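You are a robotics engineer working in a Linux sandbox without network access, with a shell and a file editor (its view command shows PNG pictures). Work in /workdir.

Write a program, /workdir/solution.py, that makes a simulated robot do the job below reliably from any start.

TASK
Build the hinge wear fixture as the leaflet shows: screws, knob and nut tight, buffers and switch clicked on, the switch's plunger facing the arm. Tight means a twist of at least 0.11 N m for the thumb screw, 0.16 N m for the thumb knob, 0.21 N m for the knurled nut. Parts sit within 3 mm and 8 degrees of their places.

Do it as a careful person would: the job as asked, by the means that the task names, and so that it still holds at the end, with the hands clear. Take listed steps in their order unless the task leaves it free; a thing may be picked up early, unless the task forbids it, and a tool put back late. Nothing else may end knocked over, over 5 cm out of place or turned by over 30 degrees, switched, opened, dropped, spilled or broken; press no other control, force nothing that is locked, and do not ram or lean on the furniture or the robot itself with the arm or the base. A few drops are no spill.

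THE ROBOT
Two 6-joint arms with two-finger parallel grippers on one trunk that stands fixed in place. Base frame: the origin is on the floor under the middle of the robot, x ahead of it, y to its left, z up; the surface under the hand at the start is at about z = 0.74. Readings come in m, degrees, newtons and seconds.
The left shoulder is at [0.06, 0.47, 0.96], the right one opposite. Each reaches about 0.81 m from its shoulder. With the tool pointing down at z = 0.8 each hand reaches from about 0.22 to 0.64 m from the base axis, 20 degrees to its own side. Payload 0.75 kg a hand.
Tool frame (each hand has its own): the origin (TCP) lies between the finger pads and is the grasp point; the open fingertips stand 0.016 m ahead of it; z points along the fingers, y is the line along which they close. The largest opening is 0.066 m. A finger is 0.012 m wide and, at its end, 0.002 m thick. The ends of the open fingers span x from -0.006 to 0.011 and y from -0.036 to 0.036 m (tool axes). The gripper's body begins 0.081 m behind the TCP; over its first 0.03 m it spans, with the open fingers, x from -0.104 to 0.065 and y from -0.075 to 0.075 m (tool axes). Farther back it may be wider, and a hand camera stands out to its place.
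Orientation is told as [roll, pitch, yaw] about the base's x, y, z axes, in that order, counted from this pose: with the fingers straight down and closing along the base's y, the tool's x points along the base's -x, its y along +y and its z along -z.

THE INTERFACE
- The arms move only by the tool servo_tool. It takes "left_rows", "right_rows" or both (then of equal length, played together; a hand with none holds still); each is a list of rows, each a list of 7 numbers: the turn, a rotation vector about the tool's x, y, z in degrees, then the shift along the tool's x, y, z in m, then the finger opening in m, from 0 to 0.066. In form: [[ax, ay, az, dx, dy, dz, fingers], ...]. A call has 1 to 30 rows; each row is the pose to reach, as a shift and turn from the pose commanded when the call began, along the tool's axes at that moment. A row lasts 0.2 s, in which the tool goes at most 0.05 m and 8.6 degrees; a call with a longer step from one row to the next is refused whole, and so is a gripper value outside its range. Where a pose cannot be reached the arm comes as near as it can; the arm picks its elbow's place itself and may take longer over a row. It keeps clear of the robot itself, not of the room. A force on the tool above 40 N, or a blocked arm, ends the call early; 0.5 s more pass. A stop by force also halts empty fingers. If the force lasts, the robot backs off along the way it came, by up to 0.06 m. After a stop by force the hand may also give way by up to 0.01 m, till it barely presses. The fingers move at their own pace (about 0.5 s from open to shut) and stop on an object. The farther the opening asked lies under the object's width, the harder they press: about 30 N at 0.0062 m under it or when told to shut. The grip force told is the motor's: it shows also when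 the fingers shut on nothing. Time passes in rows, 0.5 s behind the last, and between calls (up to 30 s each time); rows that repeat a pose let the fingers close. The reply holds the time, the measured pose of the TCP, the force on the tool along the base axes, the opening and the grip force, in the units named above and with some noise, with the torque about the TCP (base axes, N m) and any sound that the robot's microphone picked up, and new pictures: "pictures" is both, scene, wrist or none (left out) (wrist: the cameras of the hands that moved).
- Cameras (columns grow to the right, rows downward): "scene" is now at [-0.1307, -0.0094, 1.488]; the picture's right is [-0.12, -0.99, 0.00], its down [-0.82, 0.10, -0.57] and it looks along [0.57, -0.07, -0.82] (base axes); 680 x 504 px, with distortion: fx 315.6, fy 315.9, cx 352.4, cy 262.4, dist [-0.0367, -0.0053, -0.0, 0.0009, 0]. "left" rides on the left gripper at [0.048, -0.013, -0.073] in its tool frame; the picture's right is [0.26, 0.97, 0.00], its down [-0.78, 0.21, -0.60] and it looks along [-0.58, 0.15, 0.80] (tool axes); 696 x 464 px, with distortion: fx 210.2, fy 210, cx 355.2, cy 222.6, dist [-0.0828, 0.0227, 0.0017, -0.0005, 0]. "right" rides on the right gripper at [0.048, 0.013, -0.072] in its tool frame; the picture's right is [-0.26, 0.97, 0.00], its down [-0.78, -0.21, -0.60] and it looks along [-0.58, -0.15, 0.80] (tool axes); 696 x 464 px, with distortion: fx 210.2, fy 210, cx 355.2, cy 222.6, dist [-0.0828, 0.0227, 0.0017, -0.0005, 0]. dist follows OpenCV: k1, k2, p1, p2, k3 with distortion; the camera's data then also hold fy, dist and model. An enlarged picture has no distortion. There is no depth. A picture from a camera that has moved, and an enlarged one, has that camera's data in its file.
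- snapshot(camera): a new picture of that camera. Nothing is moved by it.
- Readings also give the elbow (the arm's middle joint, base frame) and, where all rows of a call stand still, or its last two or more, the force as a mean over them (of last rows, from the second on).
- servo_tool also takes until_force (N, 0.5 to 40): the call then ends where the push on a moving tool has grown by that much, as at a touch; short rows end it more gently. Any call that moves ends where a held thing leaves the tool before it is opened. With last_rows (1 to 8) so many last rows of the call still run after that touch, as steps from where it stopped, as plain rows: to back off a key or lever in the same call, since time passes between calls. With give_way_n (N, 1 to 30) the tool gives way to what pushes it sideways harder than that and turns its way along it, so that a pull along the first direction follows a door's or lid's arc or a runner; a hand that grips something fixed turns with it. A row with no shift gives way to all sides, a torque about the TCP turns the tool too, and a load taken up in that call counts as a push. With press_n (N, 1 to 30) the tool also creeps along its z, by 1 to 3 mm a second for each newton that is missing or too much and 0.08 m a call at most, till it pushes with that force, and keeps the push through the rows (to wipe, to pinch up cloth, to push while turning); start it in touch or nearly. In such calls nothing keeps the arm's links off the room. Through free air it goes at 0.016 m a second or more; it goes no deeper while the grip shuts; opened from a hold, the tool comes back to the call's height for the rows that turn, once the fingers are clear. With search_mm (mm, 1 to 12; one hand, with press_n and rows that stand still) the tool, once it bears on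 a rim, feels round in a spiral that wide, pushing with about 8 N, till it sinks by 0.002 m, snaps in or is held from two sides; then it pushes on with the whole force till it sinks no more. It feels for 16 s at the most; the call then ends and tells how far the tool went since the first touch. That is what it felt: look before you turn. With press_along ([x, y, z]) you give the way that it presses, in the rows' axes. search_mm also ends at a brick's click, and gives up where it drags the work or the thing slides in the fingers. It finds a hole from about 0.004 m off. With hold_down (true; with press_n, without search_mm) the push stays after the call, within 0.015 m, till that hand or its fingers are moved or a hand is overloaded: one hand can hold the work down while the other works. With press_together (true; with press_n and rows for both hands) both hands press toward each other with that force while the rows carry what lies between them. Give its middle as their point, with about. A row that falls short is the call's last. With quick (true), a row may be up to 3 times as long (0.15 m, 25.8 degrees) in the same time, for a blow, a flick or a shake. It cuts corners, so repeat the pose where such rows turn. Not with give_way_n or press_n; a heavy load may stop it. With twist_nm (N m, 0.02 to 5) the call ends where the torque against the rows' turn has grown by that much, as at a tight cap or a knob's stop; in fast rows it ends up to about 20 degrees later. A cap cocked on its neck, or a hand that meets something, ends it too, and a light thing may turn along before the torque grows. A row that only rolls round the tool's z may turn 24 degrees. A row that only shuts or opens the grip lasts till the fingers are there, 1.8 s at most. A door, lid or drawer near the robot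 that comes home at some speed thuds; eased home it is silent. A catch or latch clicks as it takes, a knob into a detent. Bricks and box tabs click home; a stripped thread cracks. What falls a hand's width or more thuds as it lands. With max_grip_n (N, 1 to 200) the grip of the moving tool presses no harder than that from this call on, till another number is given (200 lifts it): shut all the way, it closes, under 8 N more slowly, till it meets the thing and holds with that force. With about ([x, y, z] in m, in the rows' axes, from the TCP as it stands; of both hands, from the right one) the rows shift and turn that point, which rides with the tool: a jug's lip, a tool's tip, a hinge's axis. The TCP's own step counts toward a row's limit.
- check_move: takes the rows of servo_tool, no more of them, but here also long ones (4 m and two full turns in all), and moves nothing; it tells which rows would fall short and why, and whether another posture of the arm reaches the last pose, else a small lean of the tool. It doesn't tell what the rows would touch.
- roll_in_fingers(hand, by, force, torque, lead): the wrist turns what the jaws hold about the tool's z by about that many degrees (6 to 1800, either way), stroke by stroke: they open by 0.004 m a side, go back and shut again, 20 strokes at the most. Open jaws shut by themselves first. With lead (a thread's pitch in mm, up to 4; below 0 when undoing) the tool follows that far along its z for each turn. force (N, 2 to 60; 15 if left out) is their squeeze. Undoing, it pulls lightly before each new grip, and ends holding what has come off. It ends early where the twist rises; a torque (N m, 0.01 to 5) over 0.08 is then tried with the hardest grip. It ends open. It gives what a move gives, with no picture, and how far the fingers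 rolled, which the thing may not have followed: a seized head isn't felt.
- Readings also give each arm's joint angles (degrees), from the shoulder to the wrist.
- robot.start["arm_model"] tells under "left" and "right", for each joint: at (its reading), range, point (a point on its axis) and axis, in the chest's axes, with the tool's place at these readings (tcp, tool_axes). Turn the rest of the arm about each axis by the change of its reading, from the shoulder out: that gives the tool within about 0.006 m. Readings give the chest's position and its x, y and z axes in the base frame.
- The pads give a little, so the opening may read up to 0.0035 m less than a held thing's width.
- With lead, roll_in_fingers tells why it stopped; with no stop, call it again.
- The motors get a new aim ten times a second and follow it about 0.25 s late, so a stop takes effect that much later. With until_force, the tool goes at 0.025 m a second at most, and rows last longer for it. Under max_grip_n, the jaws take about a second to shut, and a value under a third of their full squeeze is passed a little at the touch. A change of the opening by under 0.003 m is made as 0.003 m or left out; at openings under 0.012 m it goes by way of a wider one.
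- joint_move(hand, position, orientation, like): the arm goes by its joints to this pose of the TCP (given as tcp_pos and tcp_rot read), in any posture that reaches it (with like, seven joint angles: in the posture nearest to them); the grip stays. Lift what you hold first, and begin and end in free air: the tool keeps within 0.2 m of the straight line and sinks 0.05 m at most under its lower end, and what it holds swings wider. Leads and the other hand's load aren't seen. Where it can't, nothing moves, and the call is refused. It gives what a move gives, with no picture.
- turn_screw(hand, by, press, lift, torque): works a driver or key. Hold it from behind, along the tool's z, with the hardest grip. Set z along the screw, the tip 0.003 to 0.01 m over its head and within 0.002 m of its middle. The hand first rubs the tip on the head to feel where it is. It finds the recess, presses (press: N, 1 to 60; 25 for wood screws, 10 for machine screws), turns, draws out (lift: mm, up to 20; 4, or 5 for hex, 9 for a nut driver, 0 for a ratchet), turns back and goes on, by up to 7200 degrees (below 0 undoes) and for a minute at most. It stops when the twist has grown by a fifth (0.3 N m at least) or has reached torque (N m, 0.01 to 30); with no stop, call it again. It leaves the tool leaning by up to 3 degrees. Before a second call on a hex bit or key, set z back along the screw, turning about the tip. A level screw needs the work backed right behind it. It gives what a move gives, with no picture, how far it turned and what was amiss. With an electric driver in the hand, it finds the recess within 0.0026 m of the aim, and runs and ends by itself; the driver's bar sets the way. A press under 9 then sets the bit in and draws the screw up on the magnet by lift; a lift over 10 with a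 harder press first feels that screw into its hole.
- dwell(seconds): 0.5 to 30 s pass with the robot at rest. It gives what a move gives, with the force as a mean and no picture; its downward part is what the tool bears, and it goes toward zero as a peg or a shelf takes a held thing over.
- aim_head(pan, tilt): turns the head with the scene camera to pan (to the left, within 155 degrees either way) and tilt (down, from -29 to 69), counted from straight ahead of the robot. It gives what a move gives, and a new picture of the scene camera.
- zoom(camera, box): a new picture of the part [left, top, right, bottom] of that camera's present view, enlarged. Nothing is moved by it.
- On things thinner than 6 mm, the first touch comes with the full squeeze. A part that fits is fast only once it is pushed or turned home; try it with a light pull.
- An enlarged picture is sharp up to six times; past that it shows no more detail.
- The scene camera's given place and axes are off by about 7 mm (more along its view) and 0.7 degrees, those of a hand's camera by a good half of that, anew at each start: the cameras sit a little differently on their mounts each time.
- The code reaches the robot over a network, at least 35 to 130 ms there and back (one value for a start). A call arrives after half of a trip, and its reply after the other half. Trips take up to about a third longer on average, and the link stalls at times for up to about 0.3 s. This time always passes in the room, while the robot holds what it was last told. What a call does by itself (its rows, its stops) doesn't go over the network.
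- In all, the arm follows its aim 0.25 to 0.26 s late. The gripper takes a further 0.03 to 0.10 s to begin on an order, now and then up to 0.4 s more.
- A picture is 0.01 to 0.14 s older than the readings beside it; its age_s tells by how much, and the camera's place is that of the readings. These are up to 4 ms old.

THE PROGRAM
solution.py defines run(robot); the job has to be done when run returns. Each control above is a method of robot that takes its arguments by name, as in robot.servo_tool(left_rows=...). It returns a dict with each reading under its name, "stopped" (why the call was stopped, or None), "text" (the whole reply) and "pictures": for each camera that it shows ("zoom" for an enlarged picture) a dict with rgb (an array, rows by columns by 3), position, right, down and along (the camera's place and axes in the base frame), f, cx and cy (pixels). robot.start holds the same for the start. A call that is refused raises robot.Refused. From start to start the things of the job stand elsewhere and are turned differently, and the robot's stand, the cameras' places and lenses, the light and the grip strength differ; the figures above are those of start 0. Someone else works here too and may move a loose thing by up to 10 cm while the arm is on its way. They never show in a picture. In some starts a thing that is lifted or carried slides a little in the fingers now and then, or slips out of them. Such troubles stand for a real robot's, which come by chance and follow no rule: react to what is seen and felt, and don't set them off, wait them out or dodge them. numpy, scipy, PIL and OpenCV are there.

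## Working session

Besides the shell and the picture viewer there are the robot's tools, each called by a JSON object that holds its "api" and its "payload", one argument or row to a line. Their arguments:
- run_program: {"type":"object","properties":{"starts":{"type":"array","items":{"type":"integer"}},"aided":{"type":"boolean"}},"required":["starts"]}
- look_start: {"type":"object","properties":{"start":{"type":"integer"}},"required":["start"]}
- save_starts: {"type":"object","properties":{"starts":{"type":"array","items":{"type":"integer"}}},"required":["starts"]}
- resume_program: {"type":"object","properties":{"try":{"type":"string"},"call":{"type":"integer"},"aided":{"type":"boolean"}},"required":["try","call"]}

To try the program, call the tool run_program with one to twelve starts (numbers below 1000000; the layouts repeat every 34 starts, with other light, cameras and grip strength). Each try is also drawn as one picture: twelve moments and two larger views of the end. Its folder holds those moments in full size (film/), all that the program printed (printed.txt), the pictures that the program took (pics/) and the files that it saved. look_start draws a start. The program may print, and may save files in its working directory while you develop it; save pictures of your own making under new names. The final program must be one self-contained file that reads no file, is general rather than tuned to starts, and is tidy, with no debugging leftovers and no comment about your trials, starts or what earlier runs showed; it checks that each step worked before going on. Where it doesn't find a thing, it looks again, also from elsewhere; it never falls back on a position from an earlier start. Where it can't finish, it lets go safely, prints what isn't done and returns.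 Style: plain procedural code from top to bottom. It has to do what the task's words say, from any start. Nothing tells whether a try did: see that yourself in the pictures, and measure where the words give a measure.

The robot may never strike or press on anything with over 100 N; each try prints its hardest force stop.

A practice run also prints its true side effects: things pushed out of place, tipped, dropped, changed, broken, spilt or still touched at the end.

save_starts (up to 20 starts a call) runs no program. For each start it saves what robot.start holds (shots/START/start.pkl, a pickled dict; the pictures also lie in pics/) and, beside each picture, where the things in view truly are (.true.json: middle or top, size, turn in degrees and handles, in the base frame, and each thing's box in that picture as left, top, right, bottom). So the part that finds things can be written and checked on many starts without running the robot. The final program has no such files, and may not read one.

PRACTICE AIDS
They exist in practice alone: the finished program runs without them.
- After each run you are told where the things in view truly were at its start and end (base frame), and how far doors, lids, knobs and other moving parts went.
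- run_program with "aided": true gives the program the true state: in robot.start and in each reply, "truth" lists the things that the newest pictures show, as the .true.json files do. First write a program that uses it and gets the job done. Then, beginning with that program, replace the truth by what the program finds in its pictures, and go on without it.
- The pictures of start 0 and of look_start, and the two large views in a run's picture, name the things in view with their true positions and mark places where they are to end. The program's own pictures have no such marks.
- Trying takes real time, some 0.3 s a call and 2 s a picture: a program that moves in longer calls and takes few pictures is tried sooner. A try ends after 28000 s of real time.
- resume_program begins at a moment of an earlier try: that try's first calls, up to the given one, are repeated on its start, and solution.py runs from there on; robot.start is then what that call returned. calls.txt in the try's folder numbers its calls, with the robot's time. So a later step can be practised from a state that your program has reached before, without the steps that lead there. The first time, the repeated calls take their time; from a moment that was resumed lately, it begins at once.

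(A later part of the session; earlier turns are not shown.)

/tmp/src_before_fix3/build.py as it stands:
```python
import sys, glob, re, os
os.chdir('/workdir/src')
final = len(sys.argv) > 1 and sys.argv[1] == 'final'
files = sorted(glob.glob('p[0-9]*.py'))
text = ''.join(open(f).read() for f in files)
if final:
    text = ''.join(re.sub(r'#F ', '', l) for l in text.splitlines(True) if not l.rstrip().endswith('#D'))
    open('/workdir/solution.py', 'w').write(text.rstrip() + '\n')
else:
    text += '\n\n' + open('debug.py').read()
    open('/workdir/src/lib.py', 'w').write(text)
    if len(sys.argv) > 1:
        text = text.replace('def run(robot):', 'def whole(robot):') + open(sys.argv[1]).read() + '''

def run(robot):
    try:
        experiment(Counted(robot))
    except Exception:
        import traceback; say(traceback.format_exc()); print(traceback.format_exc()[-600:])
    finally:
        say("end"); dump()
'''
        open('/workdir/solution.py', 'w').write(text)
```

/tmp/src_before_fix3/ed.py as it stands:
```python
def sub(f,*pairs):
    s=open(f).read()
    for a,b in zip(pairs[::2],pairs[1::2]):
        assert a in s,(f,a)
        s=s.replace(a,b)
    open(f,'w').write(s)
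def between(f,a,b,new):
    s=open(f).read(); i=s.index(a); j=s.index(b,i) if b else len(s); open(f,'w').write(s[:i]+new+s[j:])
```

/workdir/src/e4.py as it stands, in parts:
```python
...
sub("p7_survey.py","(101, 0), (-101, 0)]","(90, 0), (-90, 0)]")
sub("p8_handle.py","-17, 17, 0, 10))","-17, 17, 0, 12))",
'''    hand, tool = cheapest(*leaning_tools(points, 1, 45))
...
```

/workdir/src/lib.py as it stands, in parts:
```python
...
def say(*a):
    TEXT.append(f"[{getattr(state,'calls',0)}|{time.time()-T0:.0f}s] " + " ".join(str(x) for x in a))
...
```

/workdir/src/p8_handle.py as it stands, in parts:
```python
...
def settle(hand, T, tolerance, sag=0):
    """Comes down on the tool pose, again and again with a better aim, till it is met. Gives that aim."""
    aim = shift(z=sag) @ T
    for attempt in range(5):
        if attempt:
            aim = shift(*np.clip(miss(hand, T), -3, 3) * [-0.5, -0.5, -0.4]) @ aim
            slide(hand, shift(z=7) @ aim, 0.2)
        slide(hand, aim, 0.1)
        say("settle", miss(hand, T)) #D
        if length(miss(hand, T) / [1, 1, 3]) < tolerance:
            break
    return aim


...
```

View /tmp/m.png

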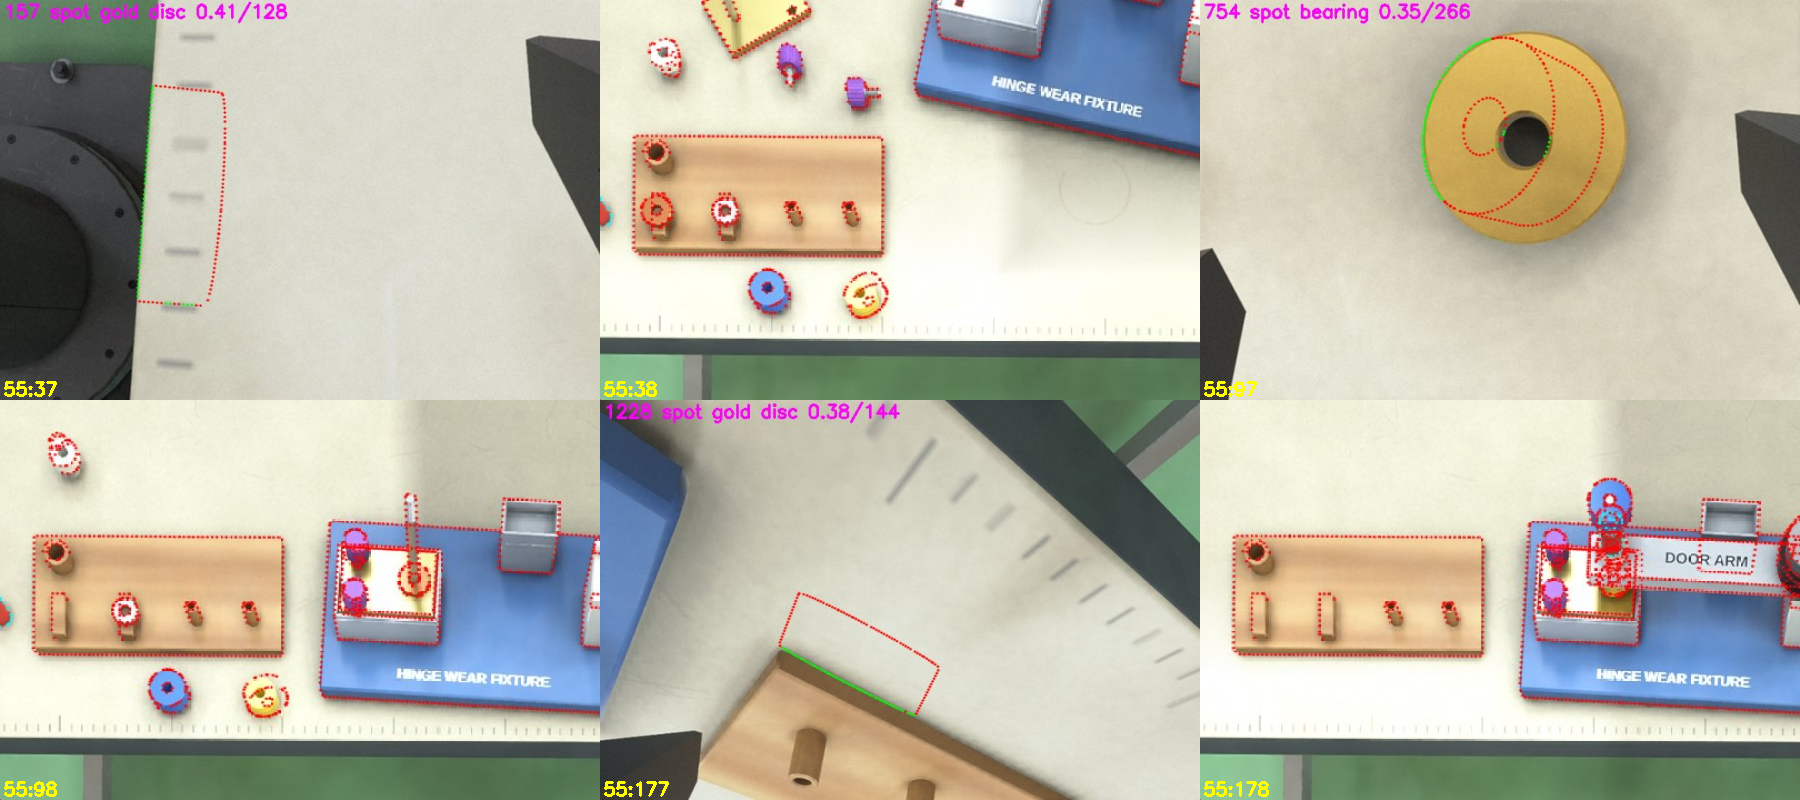

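```bash
cd /workdir; cat > /tmp/st.py <<'EOF'
import glob,re,numpy as np
np.set_printoptions(precision=1,suppress=True,linewidth=200)
seqs=[]
for f in sorted(glob.glob('runs/04[46]_*/say.txt')):
    cur=[]
    for l in open(f):
        m=re.search(r'\] settle \[(.*)\]',l)
        if m: cur.append(np.array(m[1].split(),float))
        elif cur: seqs.append((f[5:16],np.array(cur),l[:60].strip())); cur=[]
n=np.array([len(s[1]) for s in seqs]); print(np.bincount(n))
five=[s for s in seqs if len(s[1])==5]
e=np.array([np.linalg.norm(s[1][:,:2],axis=1) for s in five]); print(len(five),np.median(e,0),np.percentile(e,90,axis=0))
print('final xy >1.5:',(e[:,-1]>1.5).sum(),'>2.5',(e[:,-1]>2.5).sum())
# regress next on previous
A=np.vstack([s[1][:-1] for s in seqs if 1<len(s[1])<=5]);B=np.vstack([s[1][1:] for s in seqs if 1<len(s[1])<=5])
k=(abs(A).max(1)<5)&(abs(B).max(1)<5)
print(np.linalg.lstsq(np.c_[A[k],np.ones(k.sum())],B[k],rcond=None)[0].round(2).tolist(), B[k].std(0))
for s in five:
    if np.linalg.norm(s[1][-1,:2])>2.2: print(s[0],s[1].ravel(),s[2])
EOF
python /tmp/st.py
```

```text
[  0 687 309 143  69 132]
132 [1.2 1.  1.1 1.2 0.8] [2.2 2.1 2.  1.8 1.6]
final xy >1.5: 21 >2.5 3
[[-0.23, 0.0, -0.13], [0.03, -0.17, -0.0], [-0.06, 0.02, -0.01], [-0.11, 0.01, -0.1]] [0.8 0.8 1.4]
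044_start26 [-1.   1.2  0.5 -0.9  0.1  0.2 -0.6 -0.2  0.8  0.1 -1.   0.  -1.6  1.8 -2.1] [252|1094s]   down -0.5 [0.04 0.73 0.55] [0.5, 0.8, 4.1]
044_start27 [-1.  -0.8 -2.7  1.2 -0.1  0.9 -0.6 -1.5 -0.9 -0.6 -1.1 -3.2  1.4  3.1  2.8] [1268|3472s]   down 3.2 [0.53 1.23 5.89] [-1.7, -1.3, 5.4]
046_start55 [-1.5 -1.3 -0.3 -0.4 -0.9 -1.4  0.9  0.2 -0.7 -0.4  1.1  0.8 -1.  -2.  -2.8] [879|2406s]   down 57 [ 1.14  0.35 59.56] [-3.5, -4.0, -0.3]
046_start56 [-2.  -0.7 -2.9  1.2 -0.6  1.7  2.  -0.1  1.1 -2.1 -0.7 -1.7  3.4  1.2  2.7] [970|2605s] view 143 970 hold black disc 0.99/497
046_start65 [ 1.4  1.8  3.8 -1.8  1.3 -0.7  0.9 -1.5  3.3 -2.6  3.5 -2.7  1.4 -1.8  0.2] [259|1039s]   down -0.5 [ 2.28 -2.91  6.85] [11.2, -14.2, -1
046_start65 [-0.5 -1.4 -0.1 -1.1 -2.3 -3.   1.7  2.4  1.7 -2.4 -2.1 -3.   3.   4.   8.8] [422|1420s] SETBACK the fingers miss the first screw
```

```bash
cd /workdir/src; python - <<'EOF'
from ed import *
sub("p8_handle.py","* [-0.5, -0.5, -0.4]) @ aim","* [-0.5, -0.5, -0.4] / attempt ** 0.4) @ aim")
EOF
python build.py final; awk 'length>120 {print FILENAME": "FNR": "length}' ../solution.py; python -m py_compile ../solution.py && wc -l ../solution.py; python build.py x12.py; cat x12.py; rm -rf ../bak/src_051; cp -r ../src ../bak/src_051; df -h /workdir | tail -1
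```

```text
../solution.py: 226: 121
2181 ../solution.py
def experiment(robot):
    whole(robot)
/dev/vda        252G   17G   66G  20% /
```

{"api": "run_program", "payload": {
  "starts": [68,69,70,71,72,73,74,76,77,78,79,80]
}}

```text
start 68: the program ran to its end; ended at 2471 s after 1308 calls; force stops 0; side effects: none; picture: runs/051_start68/film.png
truly, at the start (base frame, m): hinge fixture middle [0.505, 0.0, 0.775], turned -90.0 degrees; pin bracket middle [0.723, 0.274, 0.782], turned 116.0 degrees; thrust washer middle [0.37, 0.395, 0.758], turned -90.0 degrees; thrust bearing middle [0.426, 0.203, 0.755], turned -131.0 degrees; door arm middle [0.347, 0.059, 0.772], turned -68.0 degrees; flanged bush middle [0.31, 0.323, 0.749], turned -44.0 degrees; spacer sleeve middle [0.36, 0.469, 0.75], turned 175.0 degrees; top washer middle [0.37, 0.335, 0.758], turned -90.0 degrees; black load disc middle [0.499, -0.228, 0.746], turned -46.0 degrees; silver load disc middle [0.471, -0.461, 0.746], turned -124.0 degrees; gold load disc middle [0.32, -0.371, 0.746], turned 136.0 degrees; thumb screw middle [0.498, 0.379, 0.749], turned 20.0 degrees; thumb screw middle [0.301, 0.249, 0.749], turned -125.0 degrees; thumb knob middle [0.316, 0.196, 0.748], turned 75.0 degrees; knurled nut middle [0.319, -0.123, 0.748], turned -90.0 degrees; count switch middle [0.444, -0.362, 0.753], turned 4.0 degrees
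truly, at the end (base frame, m): hinge fixture middle [0.417, -0.002, 0.775], turned -92.0 degrees; pin bracket middle [0.42, 0.095, 0.822], turned -92.0 degrees; thrust washer middle [0.42, 0.073, 0.787], turned 179.0 degrees; thrust bearing middle [0.419, 0.073, 0.796], turned 137.0 degrees; door arm middle [0.417, -0.014, 0.836], turned -92.0 degrees; flanged bush middle [0.42, 0.072, 0.814], turned 20.0 degrees; spacer sleeve middle [0.419, 0.073, 0.833], turned 172.0 degrees; top washer middle [0.419, 0.073, 0.845], turned -32.0 degrees; black load disc middle [0.414, -0.088, 0.821], turned 57.0 degrees; silver load disc middle [0.414, -0.088, 0.833], turned -21.0 degrees; gold load disc middle [0.414, -0.088, 0.845], turned 118.0 degrees; thumb screw middle [0.441, 0.121, 0.787], turned 35.0 degrees; thumb screw middle [0.401, 0.122, 0.787], turned 174.0 degrees; thumb knob middle [0.419, 0.073, 0.856], turned 37.0 degrees; knurled nut middle [0.414, -0.088, 0.859], turned -167.0 degrees; count switch middle [0.464, -0.023, 0.8], turned -91.0 degrees

start 69: the program ran to its end; ended at 2693 s after 1437 calls; force stops 0; side effects: none; picture: runs/051_start69/film.png
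truly, at the start (base frame, m): hinge fixture middle [0.626, 0.077, 0.775], turned -87.0 degrees; pin bracket middle [0.642, 0.309, 0.782], turned 110.0 degrees; thrust washer middle [0.424, 0.499, 0.758], turned -93.0 degrees; thrust bearing middle [0.345, 0.247, 0.747], turned 54.0 degrees; door arm middle [0.42, 0.1, 0.772], turned -92.0 degrees; flanged bush middle [0.617, 0.584, 0.749], turned 109.0 degrees; spacer sleeve middle [0.474, 0.155, 0.75], turned -1.0 degrees; top washer middle [0.421, 0.44, 0.758], turned -93.0 degrees; black load disc middle [0.51, -0.352, 0.746], turned -85.0 degrees; silver load disc middle [0.368, -0.113, 0.746], turned -173.0 degrees; gold load disc middle [0.685, -0.301, 0.746], turned 178.0 degrees; thumb screw middle [0.377, 0.405, 0.749], turned 13.0 degrees; thumb screw middle [0.545, 0.505, 0.749], turned -32.0 degrees; thumb knob middle [0.504, 0.091, 0.748], turned -40.0 degrees; knurled nut middle [0.485, 0.034, 0.748], turned -106.0 degrees; count switch middle [0.571, -0.156, 0.753], turned -128.0 degrees
truly, at the end (base frame, m): hinge fixture middle [0.402, 0.043, 0.775], turned -92.0 degrees; pin bracket middle [0.404, 0.139, 0.822], turned -91.0 degrees; thrust washer middle [0.404, 0.117, 0.787], turned -165.0 degrees; thrust bearing middle [0.404, 0.118, 0.796], turned 161.0 degrees; door arm middle [0.402, 0.033, 0.836], turned -93.0 degrees; flanged bush middle [0.404, 0.117, 0.814], turned -25.0 degrees; spacer sleeve middle [0.404, 0.117, 0.833], turned -158.0 degrees; top washer middle [0.404, 0.118, 0.845], turned -54.0 degrees; black load disc middle [0.398, -0.041, 0.821], turned -147.0 degrees; silver load disc middle [0.398, -0.041, 0.833], turned 169.0 degrees; gold load disc middle [0.398,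 -0.041, 0.845], turned 146.0 degrees; thumb screw middle [0.425, 0.165, 0.787], turned -3.0 degrees; thumb screw middle [0.385, 0.166, 0.787], turned -141.0 degrees; thumb knob middle [0.404, 0.117, 0.856], turned -37.0 degrees; knurled nut middle [0.398, -0.042, 0.859], turned -165.0 degrees; count switch middle [0.448, 0.021, 0.8], turned -92.0 degrees
Setback: the first screw is not where it was
Setback: stopped in row 7 (left hand): the held thing left the tool; the commanded pose is now the measured one
Setback: stopped in row 7 (right hand): the held thing left the tool; the commanded pose is now the measured one

start 70: the program ran to its end; ended at 2543 s after 1428 calls; force stops 1, the hardest at 40 N; side effects: none; picture: runs/051_start70/film.png
truly, at the start (base frame, m): hinge fixture middle [0.589, 0.049, 0.775], turned -95.0 degrees; pin bracket middle [0.521, 0.291, 0.782], turned 161.0 degrees; thrust washer middle [0.373, 0.445, 0.758], turned -87.0 degrees; thrust bearing middle [0.636, 0.329, 0.747], turned 110.0 degrees; door arm middle [0.381, 0.179, 0.772], turned -13.0 degrees; flanged bush middle [0.498, 0.381, 0.749], turned -98.0 degrees; spacer sleeve middle [0.563, 0.361, 0.75], turned 126.0 degrees; top washer middle [0.376, 0.386, 0.758], turned -87.0 degrees; black load disc middle [0.571, -0.411, 0.746], turned 73.0 degrees; silver load disc middle [0.312, -0.212, 0.746], turned -45.0 degrees; gold load disc middle [0.376, -0.133, 0.746], turned 137.0 degrees; thumb screw middle [0.455, 0.027, 0.749], turned 55.0 degrees; thumb screw middle [0.303, 0.471, 0.749], turned 60.0 degrees; thumb knob middle [0.394, -0.016, 0.748], turned 90.0 degrees; knurled nut middle [0.531, -0.254, 0.748], turned -30.0 degrees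; count switch middle [0.331, -0.296, 0.753], turned 88.0 degrees
truly, at the end (base frame, m): hinge fixture middle [0.398, 0.035, 0.775], turned -91.0 degrees; pin bracket middle [0.4, 0.132, 0.822], turned -91.0 degrees; thrust washer middle [0.4, 0.11, 0.787], turned -142.0 degrees; thrust bearing middle [0.399, 0.111, 0.796], turned 137.0 degrees; door arm middle [0.398, 0.024, 0.836], turned -92.0 degrees; flanged bush middle [0.4, 0.11, 0.814], turned 21.0 degrees; spacer sleeve middle [0.4, 0.11, 0.833], turned -137.0 degrees; top washer middle [0.4, 0.11, 0.845], turned -124.0 degrees; black load disc middle [0.396, -0.051, 0.821], turned 163.0 degrees; silver load disc middle [0.396, -0.051, 0.833], turned -122.0 degrees; gold load disc middle [0.396, -0.051, 0.845], turned 179.0 degrees; thumb screw middle [0.42, 0.158, 0.787], turned 23.0 degrees; thumb screw middle [0.38, 0.159, 0.787], turned -127.0 degrees; thumb knob middle [0.4, 0.11, 0.856], turned -177.0 degrees; knurled nut middle [0.396, -0.051, 0.859], turned 156.0 degrees; count switch middle [0.445, 0.015, 0.8], turned -91.0 degrees
Setback: stopped in row 12 (right hand): the force on the tool passed its limit at 40 N (the readings are from after the stop); the commanded pose is now the measured one

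start 71: the program ran to its end; ended at 2295 s after 1255 calls; force stops 0; side effects: none; picture: runs/051_start71/film.png
truly, at the start (base frame, m): hinge fixture middle [0.505, -0.05, 0.775], turned -90.0 degrees; pin bracket middle [0.571, 0.282, 0.782], turned -108.0 degrees; thrust washer middle [0.398, 0.396, 0.758], turned -84.0 degrees; thrust bearing middle [0.37, 0.133, 0.747], turned -116.0 degrees; door arm middle [0.346, -0.032, 0.772], turned -95.0 degrees; flanged bush middle [0.462, 0.212, 0.757], turned 135.0 degrees; spacer sleeve middle [0.33, 0.261, 0.75], turned 84.0 degrees; top washer middle [0.404, 0.336, 0.758], turned -84.0 degrees; black load disc middle [0.45, -0.49, 0.746], turned 99.0 degrees; silver load disc middle [0.625, -0.304, 0.746], turned -96.0 degrees; gold load disc middle [0.593, -0.543, 0.746], turned 131.0 degrees; thumb screw middle [0.291, 0.401, 0.749], turned 107.0 degrees; thumb screw middle [0.319, 0.2, 0.749], turned -175.0 degrees; thumb knob middle [0.596, 0.193, 0.748], turned 56.0 degrees; knurled nut middle [0.42, -0.256, 0.748], turned -74.0 degrees; count switch middle [0.529, -0.286, 0.753], turned 178.0 degrees
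truly, at the end (base frame, m): hinge fixture middle [0.405, -0.033, 0.775], turned -91.0 degrees; pin bracket middle [0.407, 0.064, 0.822], turned -91.0 degrees; thrust washer middle [0.407, 0.042, 0.787], turned 157.0 degrees; thrust bearing middle [0.407, 0.041, 0.796], turned -27.0 degrees; door arm middle [0.405, -0.043, 0.836], turned -92.0 degrees; flanged bush middle [0.407, 0.041, 0.814], turned -102.0 degrees; spacer sleeve middle [0.407, 0.042, 0.833], turned 127.0 degrees; top washer middle [0.407, 0.042, 0.845], turned -56.0 degrees; black load disc middle [0.402, -0.118, 0.821], turned -128.0 degrees; silver load disc middle [0.402, -0.118, 0.833], turned -34.0 degrees; gold load disc middle [0.403, -0.118, 0.845], turned 53.0 degrees; thumb screw middle [0.428, 0.089, 0.787], turned 13.0 degrees; thumb screw middle [0.388, 0.09, 0.787], turned -158.0 degrees; thumb knob middle [0.407, 0.042, 0.856], turned 62.0 degrees; knurled nut middle [0.402, -0.118, 0.859], turned -167.0 degrees; count switch middle [0.452, -0.055, 0.8], turned -90.0 degrees
Setback: the second buffer is not where it was

start 72: the program ran to its end; ended at 2697 s after 1468 calls; force stops 0; side effects: none; picture: runs/051_start72/film.png
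truly, at the start (base frame, m): hinge fixture middle [0.56, 0.063, 0.775], turned 90.0 degrees; pin bracket middle [0.712, 0.268, 0.782], turned -105.0 degrees; thrust washer middle [0.417, 0.484, 0.758], turned -89.0 degrees; thrust bearing middle [0.605, 0.53, 0.747], turned 20.0 degrees; door arm middle [0.426, 0.127, 0.772], turned -80.0 degrees; flanged bush middle [0.607, 0.286, 0.749], turned -48.0 degrees; spacer sleeve middle [0.452, 0.567, 0.75], turned -79.0 degrees; top washer middle [0.418, 0.424, 0.758], turned -89.0 degrees; black load disc middle [0.536, -0.441, 0.746], turned -170.0 degrees; silver load disc middle [0.403, -0.198, 0.746], turned 45.0 degrees; gold load disc middle [0.441, -0.12, 0.746], turned -108.0 degrees; thumb screw middle [0.561, 0.478, 0.749], turned 131.0 degrees; thumb screw middle [0.334, 0.383, 0.749], turned 59.0 degrees; thumb knob middle [0.546, 0.343, 0.748], turned -47.0 degrees; knurled nut middle [0.404, -0.047, 0.748], turned 88.0 degrees; count switch middle [0.341, 0.031, 0.753], turned -43.0 degrees
truly, at the end (base frame, m): hinge fixture middle [0.406, 0.057, 0.775], turned 92.0 degrees; pin bracket middle [0.408, -0.039, 0.822], turned 92.0 degrees; thrust washer middle [0.407, -0.017, 0.787], turned -111.0 degrees; thrust bearing middle [0.407, -0.017, 0.796], turned 54.0 degrees; door arm middle [0.405, 0.069, 0.836], turned 92.0 degrees; flanged bush middle [0.407, -0.017, 0.814], turned -16.0 degrees; spacer sleeve middle [0.407, -0.017, 0.833], turned 87.0 degrees; top washer middle [0.407, -0.017, 0.845], turned -158.0 degrees; black load disc middle [0.402, 0.144, 0.821], turned 165.0 degrees; silver load disc middle [0.402, 0.144, 0.833], turned -12.0 degrees; gold load disc middle [0.402, 0.144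, 0.845], turned -119.0 degrees; thumb screw middle [0.429, -0.065, 0.787], turned 163.0 degrees; thumb screw middle [0.389, -0.066, 0.787], turned 145.0 degrees; thumb knob middle [0.407, -0.017, 0.856], turned -33.0 degrees; knurled nut middle [0.403, 0.144, 0.859], turned -118.0 degrees; count switch middle [0.358, 0.076, 0.8], turned 92.0 degrees

start 73: the program ran to its end; ended at 2224 s after 1212 calls; force stops 0; side effects: none; picture: runs/051_start73/film.png
truly, at the start (base frame, m): hinge fixture middle [0.505, 0.0, 0.775], turned -90.0 degrees; pin bracket middle [0.536, 0.248, 0.782], turned -73.0 degrees; thrust washer middle [0.376, 0.403, 0.758], turned -90.0 degrees; thrust bearing middle [0.688, 0.252, 0.747], turned -93.0 degrees; door arm middle [0.378, -0.006, 0.772], turned 100.0 degrees; flanged bush middle [0.516, 0.336, 0.749], turned 4.0 degrees; spacer sleeve middle [0.316, 0.2, 0.75], turned -91.0 degrees; top washer middle [0.377, 0.343, 0.758], turned -90.0 degrees; black load disc middle [0.36, -0.187, 0.746], turned 130.0 degrees; silver load disc middle [0.523, -0.507, 0.746], turned 37.0 degrees; gold load disc middle [0.633, -0.226, 0.746], turned 53.0 degrees; thumb screw middle [0.308, 0.023, 0.749], turned -134.0 degrees; thumb screw middle [0.63, 0.181, 0.749], turned 57.0 degrees; thumb knob middle [0.634, -0.066, 0.748], turned -73.0 degrees; knurled nut middle [0.622, -0.15, 0.748], turned 40.0 degrees; count switch middle [0.449, -0.359, 0.753], turned 47.0 degrees
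truly, at the end (base frame, m): hinge fixture middle [0.434, 0.003, 0.775], turned -91.0 degrees; pin bracket middle [0.435, 0.1, 0.822], turned -91.0 degrees; thrust washer middle [0.434, 0.078, 0.787], turned -14.0 degrees; thrust bearing middle [0.435, 0.078, 0.796], turned -170.0 degrees; door arm middle [0.434, -0.008, 0.836], turned -92.0 degrees; flanged bush middle [0.435, 0.077, 0.814], turned 156.0 degrees; spacer sleeve middle [0.435, 0.078, 0.833], turned -107.0 degrees; top washer middle [0.435, 0.078, 0.845], turned -75.0 degrees; black load disc middle [0.431, -0.083, 0.821], turned -6.0 degrees; silver load disc middle [0.432, -0.083, 0.833], turned 171.0 degrees; gold load disc middle [0.431, -0.083, 0.845], turned -55.0 degrees; thumb screw middle [0.416, 0.126, 0.787], turned -156.0 degrees; thumb screw middle [0.456, 0.126, 0.787], turned 52.0 degrees; thumb knob middle [0.435, 0.078, 0.856], turned -70.0 degrees; knurled nut middle [0.431, -0.083, 0.859], turned 12.0 degrees; count switch middle [0.48, -0.018, 0.8], turned -91.0 degrees

start 74: the program ran to its end; ended at 2462 s after 1340 calls; force stops 0; side effects: none; picture: runs/051_start74/film.png
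truly, at the start (base frame, m): hinge fixture middle [0.555, 0.0, 0.775], turned -90.0 degrees; pin bracket middle [0.69, 0.229, 0.782], turned -76.0 degrees; thrust washer middle [0.414, 0.404, 0.758], turned -94.0 degrees; thrust bearing middle [0.543, 0.222, 0.747], turned 148.0 degrees; door arm middle [0.376, -0.07, 0.772], turned -99.0 degrees; flanged bush middle [0.621, 0.286, 0.749], turned 62.0 degrees; spacer sleeve middle [0.345, 0.337, 0.75], turned 96.0 degrees; top washer middle [0.409, 0.344, 0.758], turned -94.0 degrees; black load disc middle [0.592, -0.295, 0.746], turned -113.0 degrees; silver load disc middle [0.564, -0.45, 0.746], turned 142.0 degrees; gold load disc middle [0.466, -0.313, 0.746], turned 60.0 degrees; thumb screw middle [0.567, 0.325, 0.749], turned -100.0 degrees; thumb screw middle [0.335, 0.161, 0.749], turned 50.0 degrees; thumb knob middle [0.445, -0.095, 0.748], turned -89.0 degrees; knurled nut middle [0.631, -0.214, 0.748], turned 128.0 degrees; count switch middle [0.479, -0.451, 0.753], turned 111.0 degrees
truly, at the end (base frame, m): hinge fixture middle [0.42, 0.004, 0.775], turned -91.0 degrees; pin bracket middle [0.422, 0.101, 0.822], turned -91.0 degrees; thrust washer middle [0.421, 0.079, 0.787], turned 129.0 degrees; thrust bearing middle [0.421, 0.079, 0.796], turned 117.0 degrees; door arm middle [0.42, -0.005, 0.836], turned -92.0 degrees; flanged bush middle [0.422, 0.08, 0.814], turned 111.0 degrees; spacer sleeve middle [0.422, 0.079, 0.833], turned 154.0 degrees; top washer middle [0.422, 0.08, 0.845], turned -141.0 degrees; black load disc middle [0.418, -0.08, 0.821], turned -56.0 degrees; silver load disc middle [0.418, -0.08, 0.833], turned 125.0 degrees; gold load disc middle [0.418, -0.08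, 0.845], turned 28.0 degrees; thumb screw middle [0.402, 0.128, 0.787], turned -153.0 degrees; thumb screw middle [0.442, 0.127, 0.787], turned 32.0 degrees; thumb knob middle [0.421, 0.079, 0.856], turned -42.0 degrees; knurled nut middle [0.418, -0.08, 0.859], turned 65.0 degrees; count switch middle [0.467, -0.017, 0.8], turned -91.0 degrees

start 76: the program ran to its end; ended at 3172 s after 1601 calls; force stops 0; side effects: none; picture: runs/051_start76/film.png
truly, at the start (base frame, m): hinge fixture middle [0.622, 0.051, 0.775], turned 93.0 degrees; pin bracket middle [0.624, 0.292, 0.782], turned -2.0 degrees; thrust washer middle [0.438, 0.425, 0.758], turned -92.0 degrees; thrust bearing middle [0.402, 0.196, 0.747], turned -89.0 degrees; door arm middle [0.423, 0.059, 0.772], turned 67.0 degrees; flanged bush middle [0.356, 0.27, 0.749], turned -43.0 degrees; spacer sleeve middle [0.368, 0.382, 0.75], turned -155.0 degrees; top washer middle [0.436, 0.365, 0.758], turned -92.0 degrees; black load disc middle [0.49, -0.449, 0.746], turned 21.0 degrees; silver load disc middle [0.518, -0.201, 0.746], turned 73.0 degrees; gold load disc middle [0.675, -0.397, 0.746], turned 166.0 degrees; thumb screw middle [0.576, 0.352, 0.749], turned -40.0 degrees; thumb screw middle [0.594, 0.443, 0.749], turned -66.0 degrees; thumb knob middle [0.582, 0.554, 0.748], turned 22.0 degrees; knurled nut middle [0.545, -0.315, 0.748], turned 163.0 degrees; count switch middle [0.432, -0.086, 0.753], turned 101.0 degrees
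truly, at the end (base frame, m): hinge fixture middle [0.399, 0.023, 0.775], turned 91.0 degrees; pin bracket middle [0.401, -0.074, 0.822], turned 92.0 degrees; thrust washer middle [0.4, -0.051, 0.787], turned -157.0 degrees; thrust bearing middle [0.4, -0.052, 0.796], turned 140.0 degrees; door arm middle [0.398, 0.035, 0.836], turned 91.0 degrees; flanged bush middle [0.4, -0.051, 0.814], turned 23.0 degrees; spacer sleeve middle [0.4, -0.052, 0.833], turned -103.0 degrees; top washer middle [0.4, -0.052, 0.845], turned -24.0 degrees; black load disc middle [0.398, 0.11, 0.821], turned 174.0 degrees; silver load disc middle [0.398, 0.11, 0.833], turned -150.0 degrees; gold load disc middle [0.398, 0.11, 0.845], turned -89.0 degrees; thumb screw middle [0.381, -0.1, 0.787], turned 164.0 degrees; thumb screw middle [0.421, -0.1, 0.787], turned -11.0 degrees; thumb knob middle [0.4, -0.052, 0.856], turned 15.0 degrees; knurled nut middle [0.397, 0.11, 0.859], turned -62.0 degrees; count switch middle [0.352, 0.042, 0.8], turned 91.0 degrees
Setback: the door arm is not where it was
Setback: a place is out of reach

start 77: the program ran to its end; ended at 2641 s after 1507 calls; force stops 0; side effects: none; picture: runs/051_start77/film.png
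truly, at the start (base frame, m): hinge fixture middle [0.505, -0.05, 0.775], turned -90.0 degrees; pin bracket middle [0.658, 0.201, 0.782], turned 139.0 degrees; thrust washer middle [0.382, 0.328, 0.758], turned -91.0 degrees; thrust bearing middle [0.534, 0.351, 0.747], turned 119.0 degrees; door arm middle [0.368, -0.079, 0.772], turned -76.0 degrees; flanged bush middle [0.491, 0.28, 0.749], turned 8.0 degrees; spacer sleeve middle [0.333, 0.098, 0.75], turned 157.0 degrees; top washer middle [0.381, 0.268, 0.758], turned -91.0 degrees; black load disc middle [0.447, -0.303, 0.746], turned -27.0 degrees; silver load disc middle [0.614, -0.283, 0.746], turned 156.0 degrees; gold load disc middle [0.438, -0.44, 0.746], turned -129.0 degrees; thumb screw middle [0.32, 0.29, 0.749], turned 174.0 degrees; thumb screw middle [0.319, 0.417, 0.749], turned -147.0 degrees; thumb knob middle [0.537, 0.191, 0.748], turned -93.0 degrees; knurled nut middle [0.344, -0.239, 0.748], turned -173.0 degrees; count switch middle [0.585, -0.397, 0.753], turned 106.0 degrees
truly, at the end (base frame, m): hinge fixture middle [0.404, -0.04, 0.775], turned -91.0 degrees; pin bracket middle [0.406, 0.056, 0.822], turned -92.0 degrees; thrust washer middle [0.405, 0.035, 0.787], turned 171.0 degrees; thrust bearing middle [0.405, 0.035, 0.796], turned 72.0 degrees; door arm middle [0.404, -0.052, 0.836], turned -92.0 degrees; flanged bush middle [0.406, 0.034, 0.814], turned -70.0 degrees; spacer sleeve middle [0.405, 0.034, 0.833], turned 111.0 degrees; top washer middle [0.406, 0.034, 0.845], turned -90.0 degrees; black load disc middle [0.4, -0.127, 0.821], turned -106.0 degrees; silver load disc middle [0.401, -0.127, 0.833], turned -57.0 degrees; gold load disc middle [0.401,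 -0.127, 0.845], turned 28.0 degrees; thumb screw middle [0.387, 0.083, 0.787], turned 176.0 degrees; thumb screw middle [0.427, 0.082, 0.787], turned 48.0 degrees; thumb knob middle [0.405, 0.034, 0.856], turned -180.0 degrees; knurled nut middle [0.401, -0.127, 0.859], turned 170.0 degrees; count switch middle [0.45, -0.061, 0.8], turned -91.0 degrees

start 78: the program ran to its end; ended at 2297 s after 1244 calls; force stops 0; side effects: none; picture: runs/051_start78/film.png
truly, at the start (base frame, m): hinge fixture middle [0.555, 0.0, 0.775], turned -90.0 degrees; pin bracket middle [0.675, 0.398, 0.782], turned -162.0 degrees; thrust washer middle [0.426, 0.388, 0.758], turned -88.0 degrees; thrust bearing middle [0.392, 0.505, 0.747], turned -4.0 degrees; door arm middle [0.407, 0.04, 0.772], turned 67.0 degrees; flanged bush middle [0.549, 0.458, 0.749], turned -78.0 degrees; spacer sleeve middle [0.361, 0.188, 0.75], turned 49.0 degrees; top washer middle [0.428, 0.328, 0.758], turned -88.0 degrees; black load disc middle [0.391, -0.466, 0.746], turned 38.0 degrees; silver load disc middle [0.479, -0.237, 0.746], turned 38.0 degrees; gold load disc middle [0.646, -0.268, 0.746], turned -71.0 degrees; thumb screw middle [0.636, 0.206, 0.749], turned -132.0 degrees; thumb screw middle [0.351, 0.427, 0.749], turned 13.0 degrees; thumb knob middle [0.692, 0.311, 0.748], turned -137.0 degrees; knurled nut middle [0.482, -0.329, 0.748], turned 75.0 degrees; count switch middle [0.585, -0.203, 0.753], turned -98.0 degrees
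truly, at the end (base frame, m): hinge fixture middle [0.42, 0.003, 0.775], turned -90.0 degrees; pin bracket middle [0.42, 0.1, 0.822], turned -90.0 degrees; thrust bearing middle [0.42, 0.079, 0.796], turned -35.0 degrees; door arm middle [0.421, -0.008, 0.836], turned -91.0 degrees; flanged bush middle [0.421, 0.078, 0.814], turned -158.0 degrees; spacer sleeve middle [0.421, 0.078, 0.833], turned 149.0 degrees; black load disc middle [0.42, -0.083, 0.821], turned 5.0 degrees; silver load disc middle [0.42, -0.083, 0.833], turned 5.0 degrees; gold load disc middle [0.42, -0.083, 0.845], turned -71.0 degrees; thumb screw middle [0.401, 0.126, 0.787], turned 43.0 degrees; thumb screw middle [0.441, 0.126, 0.787], turned 32.0 degrees; thumb knob middle [0.42, 0.078, 0.856], turned -164.0 degrees; knurled nut middle [0.42, -0.083, 0.859], turned -16.0 degrees; count switch middle [0.467, -0.018, 0.8], turned -90.0 degrees; stop buffer middle [0.47, -0.126, 0.807], turned -170.0 degrees; stop buffer middle [0.37, -0.125, 0.807], turned -54.0 degrees
Setback: the second screw is not where it was

start 79: the program ran to its end; ended at 2467 s after 1313 calls; force stops 0; side effects: none; picture: runs/051_start79/film.png
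truly, at the start (base frame, m): hinge fixture middle [0.555, 0.0, 0.775], turned -90.0 degrees; pin bracket middle [0.693, 0.225, 0.782], turned 157.0 degrees; thrust washer middle [0.424, 0.405, 0.758], turned -88.0 degrees; thrust bearing middle [0.406, 0.167, 0.747], turned -98.0 degrees; door arm middle [0.398, -0.013, 0.772], turned -69.0 degrees; flanged bush middle [0.607, 0.349, 0.749], turned 153.0 degrees; spacer sleeve middle [0.6, 0.265, 0.75], turned -141.0 degrees; top washer middle [0.425, 0.345, 0.758], turned -88.0 degrees; black load disc middle [0.43, -0.278, 0.746], turned 92.0 degrees; silver load disc middle [0.545, -0.289, 0.746], turned -174.0 degrees; gold load disc middle [0.645, -0.426, 0.746], turned -112.0 degrees; thumb screw middle [0.362, 0.469, 0.749], turned -172.0 degrees; thumb screw middle [0.411, 0.461, 0.749], turned 12.0 degrees; thumb knob middle [0.357, 0.252, 0.748], turned 43.0 degrees; knurled nut middle [0.544, -0.211, 0.748], turned 98.0 degrees; count switch middle [0.418, -0.18, 0.753], turned 61.0 degrees
truly, at the end (base frame, m): hinge fixture middle [0.42, -0.003, 0.775], turned -91.0 degrees; pin bracket middle [0.422, 0.094, 0.822], turned -91.0 degrees; thrust washer middle [0.421, 0.071, 0.787], turned -16.0 degrees; thrust bearing middle [0.421, 0.072, 0.796], turned 111.0 degrees; door arm middle [0.42, -0.014, 0.836], turned -92.0 degrees; flanged bush middle [0.422, 0.071, 0.814], turned 179.0 degrees; spacer sleeve middle [0.422, 0.072, 0.833], turned 37.0 degrees; top washer middle [0.422, 0.072, 0.845], turned -56.0 degrees; black load disc middle [0.417, -0.09, 0.821], turned 44.0 degrees; silver load disc middle [0.418, -0.089, 0.833], turned -70.0 degrees; gold load disc middle [0.418, -0.089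, 0.845], turned 6.0 degrees; thumb screw middle [0.403, 0.121, 0.787], turned -32.0 degrees; thumb screw middle [0.443, 0.12, 0.787], turned 41.0 degrees; thumb knob middle [0.421, 0.072, 0.856], turned 0.0 degrees; knurled nut middle [0.418, -0.089, 0.859], turned -87.0 degrees; count switch middle [0.467, -0.024, 0.8], turned -91.0 degrees
Setback: the door arm is not where it was

start 80: the program ran to its end; ended at 2697 s after 1372 calls; force stops 0; side effects: none; picture: runs/051_start80/film.png
truly, at the start (base frame, m): hinge fixture middle [0.575, 0.071, 0.775], turned 80.0 degrees; pin bracket middle [0.535, 0.302, 0.782], turned -88.0 degrees; thrust washer middle [0.37, 0.445, 0.758], turned -90.0 degrees; thrust bearing middle [0.309, 0.373, 0.747], turned 150.0 degrees; door arm middle [0.394, 0.018, 0.772], turned -110.0 degrees; flanged bush middle [0.641, 0.336, 0.749], turned 107.0 degrees; spacer sleeve middle [0.477, 0.374, 0.75], turned 72.0 degrees; top washer middle [0.37, 0.385, 0.758], turned -90.0 degrees; black load disc middle [0.435, -0.187, 0.746], turned 119.0 degrees; silver load disc middle [0.539, -0.171, 0.746], turned 119.0 degrees; gold load disc middle [0.641, -0.147, 0.746], turned -60.0 degrees; thumb screw middle [0.467, 0.298, 0.749], turned -116.0 degrees; thumb screw middle [0.415, 0.487, 0.749], turned -29.0 degrees; thumb knob middle [0.483, 0.505, 0.748], turned -11.0 degrees; knurled nut middle [0.597, -0.401, 0.748], turned 156.0 degrees; count switch middle [0.563, -0.46, 0.753], turned 175.0 degrees
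truly, at the end (base frame, m): hinge fixture middle [0.395, 0.03, 0.775], turned 93.0 degrees; pin bracket middle [0.399, -0.067, 0.822], turned 93.0 degrees; thrust washer middle [0.398, -0.044, 0.787], turned 39.0 degrees; thrust bearing middle [0.398, -0.045, 0.796], turned 13.0 degrees; door arm middle [0.393, 0.041, 0.836], turned 92.0 degrees; flanged bush middle [0.397, -0.045, 0.814], turned 115.0 degrees; spacer sleeve middle [0.398, -0.045, 0.833], turned 106.0 degrees; top washer middle [0.398, -0.045, 0.845], turned -171.0 degrees; black load disc middle [0.39, 0.116, 0.821], turned 46.0 degrees; silver load disc middle [0.39, 0.116, 0.833], turned -135.0 degrees; gold load disc middle [0.39, 0.116, 0.845], turned 32.0 degrees; thumb screw middle [0.42, -0.092, 0.787], turned -31.0 degrees; thumb screw middle [0.38, -0.094, 0.787], turned 148.0 degrees; thumb knob middle [0.398, -0.045, 0.856], turned 2.0 degrees; knurled nut middle [0.391, 0.116, 0.859], turned -81.0 degrees; count switch middle [0.347, 0.048, 0.8], turned 93.0 degrees
Setback: stopped in row 4 (left hand): the held thing left the tool; the commanded pose is now the measured one
```

```bash
cd /workdir; ls; ls runs | tail -15; cd src; ls; wc -l p*.py
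```

```text
__pycache__
bak
cl.py
dev
lg.py
lt.py
mont.py
odd.py
pics
runs
sb.py
shots
solution.py
src
start0
vt.py
vw.py
048_start64
049_start57
050_start64
051_start68
051_start69
051_start70
051_start71
051_start72
051_start73
051_start74
051_start76
051_start77
051_start78
051_start79
051_start80
build.py
da.py
debug.py
dry.py
dry2.py
e1.py
e2.py
e3.py
e4.py
ed.py
fix2.py
fix3.py
fix4.py
fix5.py
fix6.py
fx.py
j1.py
j2.py
lay.py
lib.py
off.py
p1_geom.py
p2_shapes.py
p3_fit.py
p4_arm.py
p5_calib.py
p6_plan.py
p7_survey.py
p8_handle.py
p9_job.py
reg.py
replay.py
sv0.py
sv1.py
sv2.py
sv3.py
svc.py
t.py
t2.py
tv.py
x0.py
x1.py
x10.py
x11.py
x12.py
x13.py
x14.py
x15.py
x16.py
x2.py
x3.py
x4.py
x5.py
x6.py
x7.py
x8.py
x9.py
   134 p1_geom.py
   106 p2_shapes.py
   156 p3_fit.py
   243 p4_arm.py
   121 p5_calib.py
   275 p6_plan.py
   270 p7_survey.py
   401 p8_handle.py
   530 p9_job.py
  2236 total
```

```bash
cd /workdir; python odd.py 051 2>&1 | head -80; cat cl.py
```

```text
051_start68 [248, 152, 150, 41, 40, 50, 78, 38, 28, 108, 40, 40, 35, 109, 56, 47, 43] 
    93 slip [0, 0, 0, -1, 0, 6] | 400 v65 check first screw 0.60/183 | 429 v74 spot second screw 0.61/215 | 550 v76 check second screw 0.60/197
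051_start69 [291, 196, 150, 49, 39, 77, 65, 47, 30, 99, 38, 63, 29, 98, 61, 58, 42] 
    92 slip [0, 0, 1, 1, 0, 7] | 294 v62 spot first screw 0.15/129 | 294 SB the first screw is not where it was | 737 SB stopped in row 7 (left hand): the held t | 1093 SB stopped in row 7 (right hand): the held  | 1139 2 goes silver disc  | 1404 slip [0, -4, 0, 2, 0, 1]
051_start70 [253, 235, 189, 43, 36, 34, 66, 34, 30, 98, 52, 36, 33, 105, 58, 54, 67] 
    94 slip [0, 0, 0, -2, 0, 5] | 771 slip [0, 0, 0, 0, 0, 7] | 1365 STOP | 1366 SB stopped in row 12 (right hand): the forc
051_start71 [225, 153, 147, 41, 36, 46, 77, 38, 34, 105, 38, 36, 37, 106, 45, 41, 45] 
    108 v28 spot second buffer 0.00/169 | 108 SB the second buffer is not where it was | 525 v69 check second screw 0.61/183
051_start72 [273, 171, 187, 103, 40, 38, 66, 41, 37, 115, 45, 39, 36, 89, 58, 55, 70] 
    318 v66 spot first screw 0.59/203 | 480 v77 spot second screw 0.60/204 | 729 2 goes thrust washer
051_start73 [199, 164, 171, 43, 40, 41, 39, 30, 28, 100, 38, 39, 54, 91, 44, 44, 42] 
    968 v158 check gold disc 0.52/336
051_start74 [265, 161, 162, 40, 46, 36, 75, 38, 34, 108, 38, 34, 39, 96, 55, 53, 55] 
    723 v103 hold bush 0.40/279
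051_start76 [350, 179, 184, 125, 42, 42, 69, 40, 35, 111, 40, 43, 47, 105, 53, 56, 75] 
    79 v24 spot door arm 0.47/442 | 79 SB the door arm is not where it was | 572 fixture moved [-2.0, 2.0] | 712 fixture moved [2.0, -3.0] | 735 fixture moved [1.0, 3.0] | 771 slip [-2, -8, 1, 0, 0, -1] | 773 SB a place is out of reach | 833 3 goes thrust washer | 939 v127 hold bush 0.42/287
051_start77 [413, 160, 153, 82, 36, 42, 74, 42, 35, 92, 41, 38, 32, 112, 56, 47, 47] 
    76 missing ['second buffer'] weak [] odd [] | 86 missing ['second buffer'] weak [] odd [] | 96 missing ['second buffer'] weak [] odd [] | 106 missing ['second buffer'] weak [] odd [] | 116 missing ['second buffer'] weak [('fixture', np.flo | 129 missing ['second buffer'] weak [] odd [] | 139 missing ['second buffer'] weak [('fixture', np.flo | 150 missing ['second buffer'] weak [] odd [] | 162 missing ['second buffer'] weak [('fixture', np.flo | 162 missing ['second buffer'] weak [('fixture', np.flo | 162 missing ['second buffer'] weak [] odd [] | 215 missing ['second buffer'] weak [] odd [] | 225 missing ['second buffer'] weak [] odd [] | 235 missing ['second buffer'] weak [] odd [] | 245 missing ['second buffer'] weak [] odd [] | 255 missing ['second buffer'] weak [('fixture', np.flo | 268 missing ['second buffer'] weak [] odd [] | 278 missing ['second buffer'] weak [('fixture', np.flo | 289 missing ['second buffer'] weak [] odd [] | 301 missing ['second buffer'] weak [('fixture', np.flo | 301 missing ['second buffer'] weak [('fixture', np.flo | 301 missing ['second buffer'] weak [] odd [] | 394 slip [-2, 0, -5, 1, 0, 2] | 408 2 goes bracket | 803 2 goes thrust washer | 1223 slip [1, -4, 0, 1, 0, 4]
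051_start78 [197, 158, 188, 37, 36, 42, 66, 37, 36, 90, 38, 36, 36, 99, 53, 46, 44] 
    250 v58 spot first screw 0.57/204 | 355 v60 check first screw 0.53/160 | 360 v61 spot second screw 0.00/162 | 360 SB the second screw is not where it was | 434 v75 spot second screw 0.61/206
051_start79 [258, 180, 150, 43, 41, 49, 64, 41, 32, 92, 37, 36, 40, 103, 52, 39, 51] 
    82 v24 spot door arm 0.28/446 | 82 SB the door arm is not where it was | 475 v78 spot second screw 0.59/200 | 731 v107 hold bush 0.48/254
051_start80 [268, 158, 169, 48, 43, 43, 42, 35, 36, 100, 41, 40, 41, 117, 50, 60, 76] 
    171 SB stopped in row 4 (left hand): the held t | 322 v64 spot first screw 0.60/211 | 484 v79 spot second screw 0.61/215 | 741 v108 hold bush 0.48/265
"""cl.py RUN from to [skip-regex] : compact log between calls"""
import sys,re
run,a,b=sys.argv[1],int(sys.argv[2]),int(sys.argv[3]); skip=sys.argv[4] if len(sys.argv)>4 else 'zzz'
out=[]
for l in open(f'/workdir/runs/{run}/say.txt'):
    m=re.match(r'\[(\d+)\|\d+s\] (.*)',l)
    if not m or not a<=int(m[1])<=b or re.search(skip+'|truth|TEXT',m[2]): continue
    t=re.sub(r'-?\d+\.\d*(e-?\d+)?',lambda x:('%.2f'%float(x[0]) if 0<float(x[0])<1 and '/' in m[2] else '%.1f'%float(x[0])).rstrip('0').rstrip('.').replace('-0','0',1) if abs(float(x[0]))<0.05 else ('%.2f' if '/' in m[2] or 'stroke' in m[2] or 'snug' in m[2] else '%.1f')%float(x[0]),m[2])
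    t=re.sub(r'view (\d+) \d+',r'v\1',re.sub(r'\s+',' ',t)).replace('[ ','[').replace(' ]',']').replace('checkpoint','ck').replace('np.float64','').strip()
    out.append(t[:130])
print(' | '.join(out))
```

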